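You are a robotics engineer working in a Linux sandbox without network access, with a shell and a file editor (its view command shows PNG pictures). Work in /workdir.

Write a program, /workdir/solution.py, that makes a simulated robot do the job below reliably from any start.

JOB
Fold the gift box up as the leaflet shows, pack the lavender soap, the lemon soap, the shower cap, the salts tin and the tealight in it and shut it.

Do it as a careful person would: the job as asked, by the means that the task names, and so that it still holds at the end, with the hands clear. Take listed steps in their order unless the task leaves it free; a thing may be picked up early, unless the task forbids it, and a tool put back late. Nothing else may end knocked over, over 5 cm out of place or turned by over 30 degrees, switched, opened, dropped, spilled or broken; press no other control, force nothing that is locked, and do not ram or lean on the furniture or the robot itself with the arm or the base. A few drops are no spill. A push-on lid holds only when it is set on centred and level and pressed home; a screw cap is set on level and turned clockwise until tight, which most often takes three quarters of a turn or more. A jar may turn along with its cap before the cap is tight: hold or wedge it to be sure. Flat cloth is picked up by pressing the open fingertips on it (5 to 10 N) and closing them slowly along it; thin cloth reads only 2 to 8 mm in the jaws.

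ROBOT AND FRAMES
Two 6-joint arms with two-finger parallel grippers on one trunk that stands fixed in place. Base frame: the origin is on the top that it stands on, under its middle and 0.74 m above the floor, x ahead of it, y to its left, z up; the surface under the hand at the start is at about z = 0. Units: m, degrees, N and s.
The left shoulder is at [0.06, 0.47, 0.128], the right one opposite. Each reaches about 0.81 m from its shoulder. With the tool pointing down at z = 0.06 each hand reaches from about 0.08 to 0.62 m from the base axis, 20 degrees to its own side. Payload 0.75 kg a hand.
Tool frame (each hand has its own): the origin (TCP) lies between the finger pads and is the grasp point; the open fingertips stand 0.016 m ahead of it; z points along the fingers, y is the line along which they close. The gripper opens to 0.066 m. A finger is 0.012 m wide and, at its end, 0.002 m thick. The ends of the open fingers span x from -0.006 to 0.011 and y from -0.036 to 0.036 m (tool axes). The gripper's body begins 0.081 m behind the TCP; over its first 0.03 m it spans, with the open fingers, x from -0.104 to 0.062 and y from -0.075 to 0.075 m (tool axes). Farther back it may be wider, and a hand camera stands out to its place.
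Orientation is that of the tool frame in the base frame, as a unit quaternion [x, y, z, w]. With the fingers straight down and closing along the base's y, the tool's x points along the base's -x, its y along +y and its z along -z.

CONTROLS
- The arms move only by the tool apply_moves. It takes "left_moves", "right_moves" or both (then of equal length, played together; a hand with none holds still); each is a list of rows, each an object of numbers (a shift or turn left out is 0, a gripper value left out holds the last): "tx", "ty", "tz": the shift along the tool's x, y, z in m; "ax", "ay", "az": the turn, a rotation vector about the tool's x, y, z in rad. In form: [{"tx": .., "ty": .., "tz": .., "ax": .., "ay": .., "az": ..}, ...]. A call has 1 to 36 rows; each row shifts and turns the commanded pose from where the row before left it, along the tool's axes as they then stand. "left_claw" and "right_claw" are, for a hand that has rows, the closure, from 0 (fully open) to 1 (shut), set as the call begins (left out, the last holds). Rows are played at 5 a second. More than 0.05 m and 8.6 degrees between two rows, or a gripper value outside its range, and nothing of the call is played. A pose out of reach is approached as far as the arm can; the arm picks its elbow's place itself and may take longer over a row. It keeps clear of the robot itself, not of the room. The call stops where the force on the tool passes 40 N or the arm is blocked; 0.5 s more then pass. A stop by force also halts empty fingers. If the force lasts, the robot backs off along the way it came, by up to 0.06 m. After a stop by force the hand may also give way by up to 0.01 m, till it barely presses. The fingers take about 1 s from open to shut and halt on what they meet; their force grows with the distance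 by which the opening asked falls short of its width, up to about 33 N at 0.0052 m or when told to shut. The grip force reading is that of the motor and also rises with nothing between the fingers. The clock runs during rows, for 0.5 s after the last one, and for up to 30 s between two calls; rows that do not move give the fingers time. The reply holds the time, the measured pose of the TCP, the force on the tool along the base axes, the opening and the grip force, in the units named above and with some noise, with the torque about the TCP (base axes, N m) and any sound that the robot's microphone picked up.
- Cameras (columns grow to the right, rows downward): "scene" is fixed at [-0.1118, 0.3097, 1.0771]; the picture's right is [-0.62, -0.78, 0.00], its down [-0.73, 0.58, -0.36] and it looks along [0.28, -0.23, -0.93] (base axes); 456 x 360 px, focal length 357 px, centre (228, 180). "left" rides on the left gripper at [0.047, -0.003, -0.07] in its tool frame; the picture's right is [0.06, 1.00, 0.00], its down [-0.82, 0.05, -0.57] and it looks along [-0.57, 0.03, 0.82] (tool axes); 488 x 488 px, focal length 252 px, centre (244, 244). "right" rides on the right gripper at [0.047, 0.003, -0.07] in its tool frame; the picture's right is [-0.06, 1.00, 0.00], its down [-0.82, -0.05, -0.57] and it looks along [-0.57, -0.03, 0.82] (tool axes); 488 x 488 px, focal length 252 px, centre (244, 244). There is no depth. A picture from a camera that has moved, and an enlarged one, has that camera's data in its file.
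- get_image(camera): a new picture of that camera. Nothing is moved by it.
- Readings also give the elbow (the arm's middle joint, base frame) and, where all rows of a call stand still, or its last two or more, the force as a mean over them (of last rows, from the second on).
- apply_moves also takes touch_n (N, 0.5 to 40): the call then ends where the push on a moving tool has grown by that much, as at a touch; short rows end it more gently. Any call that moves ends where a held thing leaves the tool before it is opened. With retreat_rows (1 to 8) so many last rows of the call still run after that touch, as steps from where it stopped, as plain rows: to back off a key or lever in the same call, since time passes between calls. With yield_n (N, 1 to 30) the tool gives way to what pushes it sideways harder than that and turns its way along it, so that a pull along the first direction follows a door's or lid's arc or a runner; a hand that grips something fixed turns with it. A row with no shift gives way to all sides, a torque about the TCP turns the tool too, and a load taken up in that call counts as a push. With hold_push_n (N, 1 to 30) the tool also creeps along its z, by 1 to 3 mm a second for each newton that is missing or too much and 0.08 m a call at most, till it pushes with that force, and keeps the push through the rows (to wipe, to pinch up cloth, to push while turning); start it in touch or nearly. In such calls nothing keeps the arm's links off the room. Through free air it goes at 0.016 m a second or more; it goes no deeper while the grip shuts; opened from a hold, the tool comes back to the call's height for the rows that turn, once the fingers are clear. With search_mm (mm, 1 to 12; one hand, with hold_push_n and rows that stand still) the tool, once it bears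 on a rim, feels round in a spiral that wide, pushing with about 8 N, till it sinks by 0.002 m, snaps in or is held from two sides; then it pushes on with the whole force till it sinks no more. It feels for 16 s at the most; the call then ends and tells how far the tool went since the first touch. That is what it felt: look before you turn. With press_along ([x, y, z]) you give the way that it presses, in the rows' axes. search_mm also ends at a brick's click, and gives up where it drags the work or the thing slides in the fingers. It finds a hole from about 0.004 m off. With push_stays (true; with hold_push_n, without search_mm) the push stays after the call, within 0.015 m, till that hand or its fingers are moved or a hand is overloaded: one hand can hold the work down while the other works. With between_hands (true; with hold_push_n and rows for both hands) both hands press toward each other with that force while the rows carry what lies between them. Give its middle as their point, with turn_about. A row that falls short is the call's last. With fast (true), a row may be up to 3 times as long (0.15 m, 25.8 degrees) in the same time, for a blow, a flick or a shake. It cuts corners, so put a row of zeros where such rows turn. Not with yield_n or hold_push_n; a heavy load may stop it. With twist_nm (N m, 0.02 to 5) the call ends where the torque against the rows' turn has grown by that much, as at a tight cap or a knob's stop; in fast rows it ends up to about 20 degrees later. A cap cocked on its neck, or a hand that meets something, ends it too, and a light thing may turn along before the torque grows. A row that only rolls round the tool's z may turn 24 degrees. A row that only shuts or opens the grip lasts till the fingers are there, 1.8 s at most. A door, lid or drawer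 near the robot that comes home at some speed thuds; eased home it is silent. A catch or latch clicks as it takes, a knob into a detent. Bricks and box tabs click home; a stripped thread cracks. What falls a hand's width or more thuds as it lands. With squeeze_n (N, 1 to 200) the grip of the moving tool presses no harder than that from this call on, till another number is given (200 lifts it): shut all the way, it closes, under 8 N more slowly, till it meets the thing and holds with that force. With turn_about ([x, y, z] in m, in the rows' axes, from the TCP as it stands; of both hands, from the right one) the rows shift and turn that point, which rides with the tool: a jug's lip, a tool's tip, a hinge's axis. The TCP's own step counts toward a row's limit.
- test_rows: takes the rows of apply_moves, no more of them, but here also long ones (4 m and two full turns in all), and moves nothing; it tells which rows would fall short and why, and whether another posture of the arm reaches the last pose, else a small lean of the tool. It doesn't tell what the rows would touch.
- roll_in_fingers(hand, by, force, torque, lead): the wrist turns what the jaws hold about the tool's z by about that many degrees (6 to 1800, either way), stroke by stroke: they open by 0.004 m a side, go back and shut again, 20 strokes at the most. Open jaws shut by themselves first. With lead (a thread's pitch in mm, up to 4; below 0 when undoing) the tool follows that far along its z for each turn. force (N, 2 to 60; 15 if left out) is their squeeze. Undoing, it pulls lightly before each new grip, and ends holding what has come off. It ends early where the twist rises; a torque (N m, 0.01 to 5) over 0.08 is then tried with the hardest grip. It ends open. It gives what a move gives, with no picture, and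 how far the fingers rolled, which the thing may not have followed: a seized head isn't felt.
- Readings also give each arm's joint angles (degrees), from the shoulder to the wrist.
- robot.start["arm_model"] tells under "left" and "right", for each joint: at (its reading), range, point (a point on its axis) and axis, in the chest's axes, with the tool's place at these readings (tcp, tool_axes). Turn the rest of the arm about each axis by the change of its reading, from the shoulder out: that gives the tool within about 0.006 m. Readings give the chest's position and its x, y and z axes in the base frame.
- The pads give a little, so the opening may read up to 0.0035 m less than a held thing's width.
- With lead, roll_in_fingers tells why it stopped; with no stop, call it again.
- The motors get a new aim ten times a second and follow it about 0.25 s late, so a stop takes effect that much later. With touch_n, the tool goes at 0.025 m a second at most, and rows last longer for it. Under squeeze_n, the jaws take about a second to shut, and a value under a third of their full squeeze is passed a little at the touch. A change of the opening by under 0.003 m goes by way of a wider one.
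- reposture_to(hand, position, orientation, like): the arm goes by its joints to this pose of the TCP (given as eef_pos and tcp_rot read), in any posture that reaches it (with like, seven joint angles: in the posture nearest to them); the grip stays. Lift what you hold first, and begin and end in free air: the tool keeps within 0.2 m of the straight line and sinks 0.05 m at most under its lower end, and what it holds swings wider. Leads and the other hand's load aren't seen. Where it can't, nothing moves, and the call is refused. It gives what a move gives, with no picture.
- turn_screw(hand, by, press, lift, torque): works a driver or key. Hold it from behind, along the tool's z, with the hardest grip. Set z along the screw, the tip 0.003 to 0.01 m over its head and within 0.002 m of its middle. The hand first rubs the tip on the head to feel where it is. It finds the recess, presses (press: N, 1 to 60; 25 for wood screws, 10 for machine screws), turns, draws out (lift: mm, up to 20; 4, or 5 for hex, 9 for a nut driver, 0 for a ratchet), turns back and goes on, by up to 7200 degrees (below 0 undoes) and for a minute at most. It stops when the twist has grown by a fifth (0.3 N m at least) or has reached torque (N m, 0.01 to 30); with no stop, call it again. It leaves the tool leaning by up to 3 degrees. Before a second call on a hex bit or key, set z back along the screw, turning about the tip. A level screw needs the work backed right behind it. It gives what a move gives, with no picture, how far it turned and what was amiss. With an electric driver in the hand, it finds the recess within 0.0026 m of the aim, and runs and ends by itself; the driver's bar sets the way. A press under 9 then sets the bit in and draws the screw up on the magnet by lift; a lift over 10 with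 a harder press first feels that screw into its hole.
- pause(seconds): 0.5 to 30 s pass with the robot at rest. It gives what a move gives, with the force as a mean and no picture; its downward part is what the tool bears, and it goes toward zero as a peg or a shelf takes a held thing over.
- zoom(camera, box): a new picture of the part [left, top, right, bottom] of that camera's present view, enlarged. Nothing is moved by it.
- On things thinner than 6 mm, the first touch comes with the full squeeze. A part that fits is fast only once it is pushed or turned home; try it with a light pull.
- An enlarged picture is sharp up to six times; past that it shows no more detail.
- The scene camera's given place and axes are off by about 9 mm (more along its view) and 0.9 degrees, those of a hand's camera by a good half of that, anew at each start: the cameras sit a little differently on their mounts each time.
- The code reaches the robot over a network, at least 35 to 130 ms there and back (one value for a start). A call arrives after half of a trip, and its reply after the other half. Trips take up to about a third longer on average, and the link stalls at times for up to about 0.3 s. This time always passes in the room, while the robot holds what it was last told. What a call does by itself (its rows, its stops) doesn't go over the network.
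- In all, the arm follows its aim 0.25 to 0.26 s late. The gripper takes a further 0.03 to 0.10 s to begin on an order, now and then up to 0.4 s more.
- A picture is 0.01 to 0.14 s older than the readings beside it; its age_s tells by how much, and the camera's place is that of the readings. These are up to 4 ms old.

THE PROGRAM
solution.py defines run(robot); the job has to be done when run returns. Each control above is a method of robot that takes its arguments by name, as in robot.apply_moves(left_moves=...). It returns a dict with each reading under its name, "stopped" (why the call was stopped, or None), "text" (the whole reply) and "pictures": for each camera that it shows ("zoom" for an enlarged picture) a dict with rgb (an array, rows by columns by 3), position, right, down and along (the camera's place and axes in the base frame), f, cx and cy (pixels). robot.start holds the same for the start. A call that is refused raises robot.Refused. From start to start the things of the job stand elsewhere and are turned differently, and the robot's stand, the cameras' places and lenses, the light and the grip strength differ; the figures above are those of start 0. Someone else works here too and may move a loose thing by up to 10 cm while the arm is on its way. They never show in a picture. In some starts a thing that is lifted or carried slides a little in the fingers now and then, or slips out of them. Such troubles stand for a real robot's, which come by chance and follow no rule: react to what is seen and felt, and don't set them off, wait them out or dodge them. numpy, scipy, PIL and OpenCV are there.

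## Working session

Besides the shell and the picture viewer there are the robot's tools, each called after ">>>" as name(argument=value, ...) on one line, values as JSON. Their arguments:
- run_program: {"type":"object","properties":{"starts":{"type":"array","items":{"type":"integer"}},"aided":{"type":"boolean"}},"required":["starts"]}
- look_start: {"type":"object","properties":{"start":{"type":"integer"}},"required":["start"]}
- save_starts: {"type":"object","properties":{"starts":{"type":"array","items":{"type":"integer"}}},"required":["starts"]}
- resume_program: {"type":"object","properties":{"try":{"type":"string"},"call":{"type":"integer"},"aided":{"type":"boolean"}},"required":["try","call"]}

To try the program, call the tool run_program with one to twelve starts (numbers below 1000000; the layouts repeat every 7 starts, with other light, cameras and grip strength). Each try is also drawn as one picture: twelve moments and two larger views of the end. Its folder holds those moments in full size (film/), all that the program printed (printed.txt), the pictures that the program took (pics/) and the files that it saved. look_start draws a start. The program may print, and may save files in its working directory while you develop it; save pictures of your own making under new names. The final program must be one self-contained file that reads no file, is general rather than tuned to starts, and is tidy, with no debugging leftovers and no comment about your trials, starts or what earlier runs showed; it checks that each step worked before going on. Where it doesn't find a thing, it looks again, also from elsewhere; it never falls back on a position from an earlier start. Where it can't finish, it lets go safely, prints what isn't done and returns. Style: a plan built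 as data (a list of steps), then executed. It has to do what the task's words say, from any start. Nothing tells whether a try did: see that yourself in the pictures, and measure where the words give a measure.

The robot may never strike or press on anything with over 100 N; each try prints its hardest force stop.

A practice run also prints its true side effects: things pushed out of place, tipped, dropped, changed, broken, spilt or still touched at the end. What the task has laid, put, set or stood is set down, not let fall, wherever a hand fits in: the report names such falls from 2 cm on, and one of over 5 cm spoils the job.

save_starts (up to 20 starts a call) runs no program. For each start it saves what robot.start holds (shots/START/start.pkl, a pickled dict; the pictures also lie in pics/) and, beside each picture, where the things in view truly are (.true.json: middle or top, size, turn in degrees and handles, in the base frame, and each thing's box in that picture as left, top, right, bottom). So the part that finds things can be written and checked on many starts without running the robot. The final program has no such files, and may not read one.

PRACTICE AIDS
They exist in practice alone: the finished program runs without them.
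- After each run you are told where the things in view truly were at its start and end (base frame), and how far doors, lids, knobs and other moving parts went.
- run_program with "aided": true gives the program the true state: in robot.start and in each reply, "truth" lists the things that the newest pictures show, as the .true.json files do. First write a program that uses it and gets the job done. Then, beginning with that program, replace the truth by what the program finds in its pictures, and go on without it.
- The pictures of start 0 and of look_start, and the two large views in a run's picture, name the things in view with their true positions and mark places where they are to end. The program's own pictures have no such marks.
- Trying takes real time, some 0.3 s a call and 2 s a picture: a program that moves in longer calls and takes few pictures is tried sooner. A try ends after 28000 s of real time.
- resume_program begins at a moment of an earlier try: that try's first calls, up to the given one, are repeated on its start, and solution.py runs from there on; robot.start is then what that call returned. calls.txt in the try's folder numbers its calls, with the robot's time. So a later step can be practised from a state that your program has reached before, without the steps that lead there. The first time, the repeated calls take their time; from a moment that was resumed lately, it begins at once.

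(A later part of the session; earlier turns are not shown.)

```bash
cd /workdir && cat src/jobs.py src/motion.py src/arm.py
```

```text
# ---------------------------------------------------------------- what each step asks of the hands
class Option:
    """One way for a hand to do its part: key poses in the box frame, and the line that it works on."""

    def __init__(self, keys, cost=0.0, line=np.nan, **details):
        self.keys, self.cost, self.line = np.array(keys), cost, line
        self.__dict__.update(details)


class Part:
    """All options of one hand in a job, and the jaws' opening at each key pose."""

    def __init__(self, options, widths, hover=0.035, scrape=NONE):
        if not options:
            raise Trouble("there is no room for the fingers")
        self.options, self.widths, self.scrape = options, np.r_[widths[0], widths], scrape
        keys = np.array([o.keys for o in options])
        self.keys = np.concatenate([raised(keys[:, :1], hover), keys], 1)
        self.balls = hand_balls(self.keys, self.widths)
        self.cost, self.line = np.array([(o.cost, o.line) for o in options]).T

    def only(self, good):
        return Part([o for o, keep in zip(self.options, good) if keep], self.widths[1:])

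    def costs(self, cell, hand, boxes, slack=0.0):
        """For each box pose and option: what it costs this hand, infinite where it cannot."""
        costs = np.full((len(boxes), len(self.options)), np.inf)
        wrists = apply(boxes, self.keys[:, 1, :3, 3] - 0.2 * self.keys[:, 1, :3, 2])
        near = np.argwhere(np.linalg.norm(wrists - SHOULDER[hand], axis=-1) < 0.605)
        for chunk in np.array_split(near, len(near) * len(self.widths) // 2000 + 1):
            q = ik(hand, boxes[chunk[:, 0], None] @ self.keys[chunk[:, 1]])
            good = (joint_room(q).min(-1) > -0.01) & (np.abs(np.diff(q, axis=1)).max((1, 2), initial=0) < 120)
            a = balls(hand, q[good], self.widths)
            room = np.min([cell.leeway(hand, q[good], self.widths), cell.ground.gap(a) - 0.004,
                           table_gap(a[..., FINGERS:, :]) - 0.005], (0, 2))
            room = np.minimum(room, lookup(cell.ground.table, a[:, 1, [0, FINGERS // 2]]).min(-1))
            cramped = np.maximum(0.26 - np.linalg.norm(a[:, 1, 0, :2] - SHOULDER[hand][:2], axis=1), 0)
            jam = np.maximum(digging(hand, q[good, 1], boxes[chunk[good, 0], :3, :3] @ self.scrape) - 0.75, 0)
            cost = 100 * np.maximum(0.015 - room, 0) + 20 * cramped + 6 * jam
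            costs[tuple(chunk[good].T)] = np.where(room > -slack, cost, np.inf)
        return costs + self.cost

    def arm(self, cell, hand, box, option, keys=slice(None)):
        """Balls that cover the arm at the key poses of an option, as the robot's guard sees it."""
        return cell.arms[hand].felt(ik(hand, box @ self.keys[option, keys]), self.widths[keys]).reshape(-1, 4)


class Job:
    """A working hand and a helping hand at the card, which passes through the given shapes.

    Each phase names the key poses of the one hand and of the other that are taken at the same time."""

    def __init__(self, work, hold, shapes, phases=((slice(None), slice(2)),)):
        points = np.concatenate([card_points(angles) for angles in shapes])
        self.card, self.phases = thinned(points), phases
        hold = hold.only(point_gap(hold.balls[:, :2], points[points[:, 2] > 0.008]).min(1) > 0.005)
        off = np.nan_to_num(np.abs(work.line[:, None] - hold.line))
        pair = np.full(off.shape, np.inf)
        for k, a in enumerate(work.balls):
            near = np.flatnonzero(off[k] < 0.031)
            apart = np.min([gap(hold.balls[near, h][:, -1], a[w].reshape(-1, 4)) for w, h in phases], 0)
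            pair[k, near] = np.where(apart > 0.014, 60 * np.maximum(0.03 - apart, 0) + 20 * off[k, near], np.inf)
        useful = np.isfinite(pair).any(0)
        self.work, self.hold, self.pair = work, hold.only(useful), pair[:, useful]

    def solve(self, cell, boxes, slack=0.0):
        """For each box pose the least cost, with the working hand and the two options that give it."""
        best, choice = np.full(len(boxes), np.inf), [None] * len(boxes)
        card = cell.ground.card_cost(boxes, self.card, slack)
        variety = 0.6 * min(cell.setbacks, 3) * np.random.default_rng(cell.setbacks).random((len(self.pair), 1))
        for hand in SIGN:
            where = np.flatnonzero(np.isfinite(card))
            work = self.work.costs(cell, hand, boxes[where], slack)
            where, work = where[np.isfinite(work).any(1)], work[np.isfinite(work).any(1)]
            for k, works, holds in zip(where, work, self.hold.costs(cell, OTHER[hand], boxes[where], slack)):
                table = works[:, None] + holds + self.pair + card[k] + variety - variety.mean()
                for _ in range(3):
                    w, h = np.unravel_index(table.argmin(), table.shape)
                    if table[w, h] >= best[k]:
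                        break
                    if all(gap(self.work.arm(cell, hand, boxes[k], w, a), self.hold.arm(cell, OTHER[hand], boxes[k], h, b))
                           > 0.01 + cell.caution for a, b in self.phases):
                        best[k], choice[k] = table[w, h], (hand, w, h)
                    table[w, h] = np.inf
        return best, choice

    def prepare(self, cell, choice):
        hand, w, h = choice
        busy = [with_radii(apply(cell.box, self.card), 0.008),
                self.work.arm(cell, hand, cell.box, w), self.hold.arm(cell, OTHER[hand], cell.box, h)]
        clear_way(cell, np.concatenate(busy), cell.box)
        team = Team(cell, hand, self.work.options[w], self.hold.options[h])
        team.engage(self.work.widths[0])
        return team


class Series:
    """Jobs that follow one another while the box lies still; the first is the one to be done now."""

    def __init__(self, first, *later):
        self.first, self.later, self.prepare = first, later, first.prepare

    def solve(self, cell, boxes, slack=0.0):
        costs, choice = self.first.solve(cell, boxes, slack)
        for job in self.later:
            good = np.isfinite(costs)
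            costs[good] += np.minimum(0.6 * job.solve(cell, boxes[good], slack)[0], 7)
        return costs, choice


def make_presses():
    """Poses of shut fingers that stand on the origin, upright or leaning, and what each costs."""
    for heading, tilt in [(0, 0)] + list(itertools.product(range(0, 360, 45), (18, 34))):
        for roll in (0, 90, 180, 270):
            T = aim(np.zeros(3), leaning(turn(2, heading) @ X, tilt), turn(2, heading + roll) @ X)
            corners = apply(T, [(x, y, TIP) for x in (-0.006, 0.009) for y in (-0.002, 0.002)])
            yield raised(T, -corners[:, 2].min()), tilt / 60


PRESSES = list(make_presses())


def pressing(spots, across=None):
    """Ways to set the shut fingertips on one of these spots; the first spots are the better ones."""
    return Part([Option([pose(spot) @ T], 0.02 * rank + cost, np.nan if across is None else spot @ across)
                 for rank, spot in enumerate(np.array(spots)) for T, cost in PRESSES], [0])


class Lever:
    """Poses of a hand whose outer finger works on a flap that lies beyond a crease."""

    def __init__(self, crease, out, length, roll, aside=0):
        self.crease, self.out, self.length, self.roll, self.aside = vec(*crease, 0), out, length, roll, aside
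        self.along = np.cross(Z, out)
        self.line = self.crease @ self.along

    def finger(self, out, height, tilt, width=OPEN):
        point = self.crease + out * self.out + (height + 0.0055 * sin(abs(self.aside))) * Z
        return aim(point, leaning(self.out, tilt, self.along, self.aside), self.roll * self.out,
                   (0.002, self.roll * width / 2, TIP))

    def through(self, width, *stops):
        """Poses from the fingertip's places (mm out from the crease, mm up) and tilts."""
        return [self.finger(out / 1000, height / 1000, tilt, width) for out, height, tilt in stops]

    def rim(self, angle, more=0.0, height=0.0, tilt=5):
        """The fingertip at the flap's cut edge."""
        radius = self.length + more
        return self.finger(radius * cos(angle), radius * sin(angle) + height, tilt)

    def face(self, angle, width=NARROW):
        """The fingertip on the flap's outer face."""
        radius = self.length - np.interp(angle, (0, 40, 90), (0.004, 0.009, 0.012))
        return self.finger(radius * cos(angle), radius * sin(angle) + 0.001,
                           np.interp(angle, (20, 65, 150), (5, 15, 28)), width)


def flap_job(cell, fold):
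    """Raise a side, a wing or the lid's flap."""
    name, angles, top = fold.name, cell.angles, fold.top
    s = -1 if name.endswith("-") else 1
    if name.startswith("side"):
        out, length, places = s * X, WALL, [(s * HX, y) for y in (0, 0.035, -0.035, 0.07, -0.07)]
        spots = [(-s * x, y, CARD) for x in (0.02, 0.045) for y in (0, 0.025, -0.025, 0.05, -0.05, 0.075, -0.075)]
    elif name.startswith("wing"):
        out, length, places = s * X, 0.0444, [(s * WING_X, y) for y in (0.245, 0.212, 0.28)]
        spots = [(-s * x, y, CARD) for x in (0.02, 0.045) for y in (0.235, 0.21, 0.26, 0.185, 0.295)]
    else:
        out, length, places = Y, 0.044, [(x, FLAP_Y) for x in (0, 0.035, -0.035)]
        spots = [(x, y, CARD) for y in (0.2, 0.16) for x in (0, 0.03, -0.03, 0.06, -0.06)]
    levers = [Lever(place, out, length, roll, aside) for place in places for roll in (1, -1) for aside in (0, 20, -20)]
    works = [Option([v.rim(0, 0.012) if angles[name] < 45 else v.face(30, OPEN), v.face(30, OPEN), v.face(65, OPEN), v.face(top)],
                    0.05 * (k // 6) + abs(v.aside) / 25, v.line, lever=v) for k, v in enumerate(levers)]
    return Job(Part(works, [OPEN, OPEN, OPEN, NARROW], scrape=-out * (angles[name] < 4)), pressing(spots, np.cross(Z, out)),
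               [{**angles, name: a} for a in (0, 20, 55, 90, top)])


EAR_JAWS, EAR_START = 0.036, 10


def ear_pose(name, angle, roll, side=86.0):
    """An upright hand astride an ear's upper edge; it turns only part of the way with an ear that points outward."""
    s, t = (-1 if name.endswith("-") else 1), (-1 if name.startswith("front") else 1)
    along, facing = (vec(-s * sin(a), t * cos(a), 0) for a in (angle, np.clip(EAR_START, angle, angle + 45)))
    root = vec(s * (HX + 0.037 * cos(side) / sin(side)), t * EAR_Y, 0.037)
    return aim(root + 0.046 * along, -Z, roll * np.cross(Z, facing), (0.002, 0, TIP))


def ear_job(cell, fold):
    name, angles = fold.name, cell.angles
    turns = np.r_[angles[name], np.linspace(max(angles[name], EAR_START), fold.top, 6)]
    works = [Option([ear_pose(name, a, roll) for a in turns], roll=roll) for roll in (1, -1)]
    rows = (-0.06, 0, 0.06, 0.115) + (-0.115,) * int(angles["front"] < 3)
    spots = [(x, y, CARD) for y in rows for x in (-0.065, -0.02, 0.02, 0.065)]
    return Job(Part(works, [EAR_JAWS] * 2 + [0] * 5), pressing(spots), [{**angles, name: a} for a in turns])


def front_job(cell, stops, scrape):
    """Work on the front wall; each stop gives the jaws' opening, and the outer fingertip's place and tilt."""
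    angles, works = cell.angles, []
    for x, roll in itertools.product((0, -0.022, 0.022), (1, -1)):
        edge, wall = Lever((x, -INNER_Y), -Y, 0.0515, roll), Lever((x, -HY), -Y, 0, roll)
        works.append(Option([wall.through(*stop)[0] for stop in stops], 5 * abs(x), wall.line, lever=edge, wall=wall))
    spots = [(x, y, CARD) for y in (0.03, 0.01, 0.055) for x in (0, -0.022, 0.022)]
    shapes = [angles] + [{**angles, "front": f, "top": t, "inner": 0} for f, t in ((55, 0), (90, 0), (90, 50), (90, 150))]
    return Job(Part(works, [width for width, _ in stops], scrape=scrape), pressing(spots, X), shapes)


def stand_job(cell, fold):
    lying = cell.angles["front"] < 25
    stops = [(123, 0, 5), (113, 2, 25)] if lying else [(125, 90, 25), (100, 48, 25)]
    return front_job(cell, [(OPEN, stop) for stop in stops + [(55, 64, 24), (-24, 53, 15)]], lying * Y)


def roll_job(cell, fold):
    return front_job(cell, [(0.056, (115, 75, 32)), (0.056, (100, 40, 32)), (0.056, (2, 33, 32)), (0, (0, 8, -8)), (0, (0, 8, 8))], NONE)


ITEM_TOPS = [vec(*slot, CARD + size[2]) for _, size, slot, *_ in ITEMS]
LINES, HOOK, RAISED = (0, 0.035, -0.035), 0.048, 33
Way = collections.namedtuple("Way", "x tilt roll")


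def lid_shapes(cell, *pairs):
    return [{**cell.angles, "back": back, "lid": lid} for back, lid in pairs]


def wing_pose(way, back, lid):
    """A hand that holds a wing by its upper edge."""
    place = frames({"back": back, "lid": lid, "wing+": 90, "wing-": 90})["wing+" if way.x > 0 else "wing-"]
    point = apply(place, (way.x + 0.028 * np.sign(way.x), 0.208, CARD / 2))
    return aim(point, leaning(-Y, 0.45 * (back + lid)), way.roll * X, (0.002, 0, TIP))


def back_job(cell, fold):
    pairs = np.linspace((cell.angles["back"], cell.angles["lid"]), (fold.top, 0), 4)
    ways = [Way(side * WING_X, 0, roll) for side in (1, -1) for roll in (1, -1)]
    works = [Option([wing_pose(way, *pair) for pair in pairs], way=way) for way in ways]
    return Job(Part(works, [NARROW, 0, 0, NARROW]), pressing(ITEM_TOPS), lid_shapes(cell, *pairs))


def poke(way, point, end):
    """Shut fingers that lean toward the box's front or back end (-1, 1), the leading corner of their tips on a point."""
    return aim(point, leaning(end * Y, way.tilt), -end * way.roll * X, (0.0085 if way.roll > 0 else -0.005, 0, TIP))


def on_lid(way, back, lid, radius):
    return apply(frames({"back": back, "lid": lid})["lid"], (way.x, LID_Y + radius, 0))


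def lid_pose(way, back, lid):
    """Shut fingertips on the lid's outer face, near its end."""
    radius = FLAP_Y - LID_Y - np.interp(back + lid, (0, 40, 90, 135, 150), (0.01, 0.016, 0.03, 0.04, 0.05))
    return poke(way, on_lid(way, back, lid, radius), 1)


def hook_pose(way, back, lid):
    """An open hand with one fingertip on the lid, near its crease, and the other behind the back wall."""
    point = on_lid(way, back, lid, HOOK / sin(max(lid, 65)))
    return aim(point, leaning(Y, 40), way.roll * Y, (0.003, -way.roll * OPEN / 2, TIP))


def stop_pose(way, off=0.001):
    """Fingertips in front of the front wall, to keep the box from sliding."""
    return poke(way, vec(way.x, -HY - CARD / 2 - off, 0.04), -1)


def flap_pose(way, lid, flap, off=0.0):
    """Fingertips on the outer face of the lid's flap."""
    return poke(way, apply(frames({"back": 90, "lid": lid, "flap": flap})["flap"], (way.x, FLAP_Y + 0.022, -off)), -1)


def press_pose(way, point):
    return poke(way, point + 0.0135 * vec(0, cos(way.tilt) / 2, sin(way.tilt)), -1)


def guards(cell):
    """Ways for the helping hand to stand in front of the box, clear of the lid as that swings over, and their costs."""
    lid = np.concatenate([card_points(shape, ["lid", "flap"]) for shape in lid_shapes(cell, *[(90, a) for a in range(20, 70, 5)])])
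    ways = [Way(*way) for way in itertools.product(LINES, (38, 45, 52), (1, -1))]
    return [(way, (way.roll < 0) + abs(way.tilt - 42) / 20) for way in ways if point_gap(hand_balls(stop_pose(way), 0), lid) > 0.003]
< truncated lines 284-293 >
...], cost, way.x, way=way)
             for way, cost in guards(cell) for top in ITEM_TOPS]
    return Job(Part(works, [0] * 8), Part(holds, [0] * 3), lid_shapes(cell, start, *pairs[:3]),
               ((slice(6), slice(2)), (slice(5, 9), slice(2, 4))))


def tuck_job(cell, fold):
    start = (cell.angles["back"], cell.angles["lid"]) if cell.angles["back"] > RAISED else (45, 33)
    pairs = [start, (90, 65), (90, 90)]
    works = [Option([pose(0.03 * Y) @ hook_pose(way, *start)] + [hook_pose(way, *pair) for pair in pairs], 5 * abs(way.x), way.x, way=way)
             for way in (Way(x, 40, roll) for x in LINES for roll in (1, -1))]
    holds = [Option([stop_pose(way, 0.012), flap_pose(way, 65, 60, 0.025), flap_pose(way, 80, 112), press_pose(way, on_lid(way, 90, 90, 0.15))],
                    cost, way.x, way=way) for way, cost in guards(cell)]
    return Job(Part(works, [OPEN] * 4), Part(holds, [0] * 4), lid_shapes(cell, *pairs[:2]), ((slice(None), slice(None)),))


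# ---------------------------------------------------------------- moving both arms
REST = vec(0, -25, 105, 0, 95, 0)


class Motion:
    """The robot's arms, among the things that are believed to be on the table."""

    def __init__(self, robot):
        self.robot, self.reply, self.clicks = robot, robot.start, 0
        self.caution, self.setbacks = 0.0, 0
        self.arms = {hand: Arm(hand, robot.start) for hand in SIGN}
        self.box, self.angles, self.items, self.ground = np.eye(4), dict.fromkeys(NAMES, 0.0), {}, None
        self.chance = np.random.default_rng(0)

    def take(self, reply):
        self.reply = reply
        self.clicks += reply["text"].count("click")
        for arm in self.arms.values():
            arm.read(reply)

    def play(self, paths, push=None, claw=None, carrying=False, **limits):
        """Lead hands along their paths together; push gives forces (N) and claw the jaws' openings (m)."""
        paths = {hand: self.arms[hand].eased(list(path)) for hand, path in paths.items()}
        length = max(len(path) for path in paths.values())
        groups = {hand: self.arms[hand].rows(path + [path[-1]] * (length - len(path)), (push or {}).get(hand, NONE))
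                  for hand, path in paths.items()}
        rows = {hand: [] for hand in paths}
        for step in zip(*groups.values()):
            for hand, group in zip(groups, step):
                rows[hand] += group + [{}] * (max(map(len, step)) - len(group))
        claws = {hand + "_claw": float(np.clip(1 - width / OPEN, 0, 1)) for hand, width in (claw or {}).items()}
        for k in range(0, max(map(len, rows.values())), 36):
            moves = {hand + "_moves": rows[hand][k:k + 36] for hand in rows}
            self.take(self.robot.apply_moves(**moves, **claws, **limits))
            if "out of reach" in self.reply["text"]:
                for hand in paths:
                    self.arms[hand].halt()
                self.caution = min(self.caution + 0.004, 0.012)
                raise Short("a pose was out of reach")
            if self.reply["stopped"]:
                pushing = {hand: (arm.aim, arm.push) for hand, arm in self.arms.items() if arm.push.any()}
                for arm in self.arms.values():
                    arm.halt()
                if "left the tool" not in self.reply["stopped"] or carrying:
                    raise Trouble(self.reply["stopped"])
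                ends = {hand: [T] for hand, (T, _) in pushing.items()} | {hand: paths[hand][-1:] for hand in paths}
                return self.play(ends, {hand: force for hand, (_, force) in pushing.items()}, claw, True)

    def go(self, hand, goal, step=0.03, push=NONE, **limits):
        self.play({hand: blend(self.arms[hand].aim, goal, step)}, {hand: push}, **limits)

    def jaws(self, hand, width, rows=3, **limits):
        self.play({hand: [self.arms[hand].aim] * rows}, None, {hand: width}, **limits)

    def wait(self, seconds):
        self.take(self.robot.pause(seconds=seconds))

    def press(self, goals):
        """Set fingertips down on something firm, and take in how hard they come to press."""
        self.play({hand: blend(self.arms[hand].aim, T, 0.012) for hand, T in goals.items()}, dict.fromkeys(goals, -3 * Z))
        self.play({hand: [T] for hand, T in goals.items()}, dict.fromkeys(goals, -12 * Z))
        for hand in goals:
            self.arms[hand].firmness *= np.clip(15 / max(self.arms[hand].force[2], 1), 0.7, 1.25)

    def let_up(self):
        """Lift the hands that press on the card."""
        paths = {hand: blend(arm.aim, raised(arm.aim, 0.035), 0.018) for hand, arm in self.arms.items() if arm.push.any()}
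        if paths:
            self.play(paths)

    def leeway(self, hand, q, width, other=False):
        """Room left till the robot's own guard stops an arm; if asked, also for coming near the other arm."""
        arm, partner = self.arms[hand], self.arms[OTHER[hand]]
        a = arm.felt(q, width)
        room = own_gap(hand, q - arm.offset, a)
        if other:
            room = np.minimum(room, gap(a, balls(partner.hand, partner.q, partner.width)) - 0.008)
        return room - self.caution

    def back_off(self):
        """After a stop: lift the hands that are down among the things, aslant where the robot itself is in the way."""
        for hand, arm in self.arms.items():
            goals = pose(0.07 * Z + np.r_[[NONE], 0.04 * turn(2, np.arange(0, 360, 45)) @ X]) @ arm.aim
            room = np.minimum(self.leeway(hand, ik(hand, goals), arm.width, True), 0)
            for goal in goals[np.argsort(-room, kind="stable")[:3]] if arm.pose[2, 3] < 0.13 else []:
                with contextlib.suppress(Trouble):
                    self.go(hand, goal, 0.015)
                    break

    def placed(self):
        return [item for item in self.items.values() if item.pose is not None]

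    def item_balls(self, without=None):
        return np.concatenate([np.zeros((0, 4))] + [item.balls for item in self.placed() if item is not without])

    def holds(self, item):
        """Whether an item lies within the walls."""
        x, y, z = apply(np.linalg.inv(self.box), item.pose[:3, 3])
        return self.angles["front"] > 80 and abs(x) < HX - 0.012 and abs(y) < HY - 0.015 and z < 0.03

    def contents(self):
        """Points on top of the packed items, in the box frame."""
        tops = [item.balls[:, :3] + 0.008 * Z for item in self.placed() if self.holds(item)]
        return apply(np.linalg.inv(self.box), np.concatenate([np.zeros((0, 3))] + tops))

    def route(self, hand, goal, width, load):
        """A path through free air, or None: straight up, across by the joints, and straight down."""
        arm, other = self.arms[hand], self.arms[OTHER[hand]].balls
        items, card = self.item_balls(load), apply(self.box, card_points(self.angles))
        carried = np.zeros((0, 4)) if load is None else vec((0.014, 0, 0.004, 0.026), (-0.014, 0, 0.004, 0.026))

        def room(q, skip=0):
            a = balls(hand, q, width)
            b = np.concatenate([with_radii(apply(fk(hand, q), carried[:, :3]), carried[:, 3]), a], 1)
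            b = b[:, skip and skip + len(carried):]
            return np.min([self.leeway(hand, q, width, True), gap(a, other) - 0.012, self.ground.gap(b) - 0.004,
                           gap(b, items) - 0.005, point_gap(b, card) - 0.008, table_gap(b) - 0.005], 0)

        def ladder(T):
            """Joint angles on the way straight up from a pose, as far as that way is clear."""
            q = ik(hand, np.array([raised(T, h) for h in np.arange(0, 0.3, 0.02)]))
            clear = room(q, FINGERS)
            return q[:np.argmax(np.r_[clear, -1] < min(clear[0], 0) - 0.004)]

        def across(a, b):
            n = max(len(blend(fk(hand, a), fk(hand, b), 0.042, 7.2)), int(np.abs(b - a).max() / 7.2) + 1)
            return a + (b - a) * np.arange(1, n + 1)[:, None] / n

        if gap(balls(hand, ik(hand, goal), width), other) < 0.008:
            return None
        up, down = ladder(arm.aim), ladder(goal)
        least = min(0, room(up[:1], FINGERS)[0], room(down[:1], FINGERS)[0]) - 0.003
        ends = list(itertools.product(np.flatnonzero(room(up) > least), np.flatnonzero(room(down) > least)))
        ends.sort(key=lambda e: e[0] + e[1] + 0.5 * abs(e[0] - e[1]))
        tries = [(end, 0) for end in ends[:40:2] + ends[40::9]]
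        tries += [(ends[self.chance.integers(len(ends))], 6 + k / 12) for k in range(300 if ends else 0)]
        path = None
        for (i, j), spread in tries:
            via = (up[i] + down[j]) / 2 + spread * self.chance.normal(size=6) * (1, 1, 1, 0.5, 1, 1)
            via[1] -= spread / 2
            middle = np.r_[across(up[i], via), across(via, down[j])] if spread else across(up[i], down[j])
            stops = np.r_[up[i:i + 1], middle]
            clear = room(np.r_[middle, (stops[1:] + stops[:-1]) / 2]).min()
            if clear > (least if path is None else min(least + 0.002, 0)):
                least, path = clear, list(fk(hand, np.r_[up[i:0:-2][::-1], middle, down[:j][::2][::-1]][:-1])) + [goal]
            if least > 0:
                break
        return path

    def travel(self, hand, goal, claw=None, load=None, spare=2):
        """Go to a pose through free air; the other arm makes way if it has to."""
        arm, other = self.arms[hand], OTHER[hand]
        width = max(arm.width, claw or 0)
        path = self.route(hand, goal, width, load)
        try:
            if path is None and np.abs(self.arms[other].goal - REST).max() > 8:
                away = self.route(other, fk(other, REST), self.arms[other].width, None)
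                if away:
                    self.play({other: away})
                    path = self.route(hand, goal, width, load)
            if path is None:
                raise Trouble("no free way for the %s hand" % hand)
            self.play({hand: path}, None, None if claw is None else {hand: claw}, load is not None)
            arm.learn()
        except Short:
            if not spare:
                raise
            self.travel(hand, goal, claw, load, spare - 1)

    def bring(self, goals):
        """Bring hands to their poses, each with its opening; the one whose place is free goes first."""
        self.let_up()
        order = sorted(goals, key=lambda h: gap(balls(h, ik(h, goals[h][0]), OPEN), self.arms[OTHER[h]].balls) < 0.02)
        for hand in order * 2:
            if not close_to(self.arms[hand].aim, goals[hand][0], 0.003, 1):
                self.travel(hand, *goals[hand])

    def rest(self):
        self.bring({hand: (fk(hand, REST), None) for hand in SIGN})


# ---------------------------------------------------------------- the arms
ROW = ("tx", "ty", "tz", "ax", "ay", "az")


class Trouble(Exception):
    """A step cannot go on as planned."""


class Moved(Trouble):
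    """A thing no longer lies where a move was planned for."""


class Short(Trouble):
    """An arm did not reach a pose."""


class Arm:
    """One arm: turns true tool poses into rows, allowing for joint offsets, sag and friction."""

    def __init__(self, hand, reading):
        self.hand = hand
        self.offset, self.bias, self.push = np.zeros(6), np.zeros(6), np.zeros(3)
        self.firmness = 1.0
        self.read(reading)
        self.command, self.goal = self.raw, self.q

    def read(self, r):
        self.raw = pose(r[self.hand + "_eef_pos"], Rotation.from_quat(r[self.hand + "_tcp_rot"]).as_matrix())
        coarse, fine = np.delete(vec(*r[self.hand + "_joint angles"]), 2), ik(self.hand, self.raw)
        self.q = fine if np.abs(fine - coarse).max() < 1.5 else coarse
        self.force, self.width = vec(*r[self.hand + "_force"]), r[self.hand + "_grip_width"]

    @property
    def pose(self):
        return fk(self.hand, self.q + self.offset)

    @property
    def aim(self):
        return fk(self.hand, self.goal + self.offset)

    @property
    def balls(self):
        return balls(self.hand, self.q + self.offset, self.width)

    def felt(self, q, width):
        """Balls that cover the arm where the robot's own guard, which goes by the readings, takes it to be."""
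        return balls(self.hand, q - self.offset, width)

    def lag(self, q, way):
        """Where the joints come to rest relative to their command when they arrive moving that way."""
        points, axes, T = chain(self.hand, q)
        masses = ((0.8, 0.2 * points[1] + 0.8 * points[2]), (0.8, (points[2] + points[3]) / 2),
                  (0.9, points[3] + T[:3, :3] @ vec(-0.02, 0, 0.09)))
        load = sum(axes[1] @ np.cross(c - points[1], -9.8 * m * Z) for m, c in masses)
        friction = vec(0.17, 0.6 + 0.08 * load, 0.55, 0.15, 0.3, 0.22)
        return self.bias + vec(0, 0.2 * load - 0.5, 0, 0, 0, 0) - way * friction

    def eased(self, path):
        """The path with its last stretch slowed down, so that the soft joints do not swing past its end."""
        a, b = ik(self.hand, ([self.aim] + path)[-2]), ik(self.hand, path[-1])
        if np.abs(b - a)[:3].max() < 1.2:
            return path
        return path[:-1] + [fk(self.hand, a + share * (b - a)) for share in (0.55, 0.85)] + path[-1:]

    def rows(self, path, push):
        """For each pose of the path, and two more to settle, the rows that lead there; push is a force to exert."""
        q, commands, way = self.q, [], np.zeros(6)
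        self.push, before, push = push, self.push, push * (1, 1, self.firmness)
        for k, T in enumerate(path):
            new = ik(self.hand, T) - self.offset
            way = np.clip((new - q) / 0.12, -1, 1) if np.abs(new - q).max() > 1e-6 else way
            q = new
            points, axes, _ = chain(self.hand, q)
            force = push if k else (push + before * (1, 1, self.firmness)) / 2
            give = np.cross(axes, T[:3, 3] - points) @ force / STIFFNESS
            commands.append(fk(self.hand, q + give - self.lag(q, way)))
        give = np.cross(axes, T[:3, 3] - points) @ push / STIFFNESS
        commands += [fk(self.hand, q + give - self.lag(q, share * way)) for share in (1, 0.4)]
        self.goal = q
        groups = []
        for command in commands:
            groups.append([])
            for T in blend(self.command, command, 0.048, 8.3):
                step = np.linalg.inv(self.command) @ T
                groups[-1].append(dict(zip(ROW, map(float, np.r_[step[:3, 3], logm(step[:3, :3])]))))
                self.command = T
        return groups

    def learn(self):
        """After a move through free air: take in how far the arm fell short."""
        miss, self.firmness = self.q - self.goal, 1.0
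        if np.abs(miss).max() > 2.5:
            self.command = fk(self.hand, self.q - self.lag(self.q, 0))
        else:
            self.bias += 0.5 * np.clip(miss, -1, 1)

    def halt(self):
        self.command, self.goal, self.push = self.raw, self.q, np.zeros(3)
```

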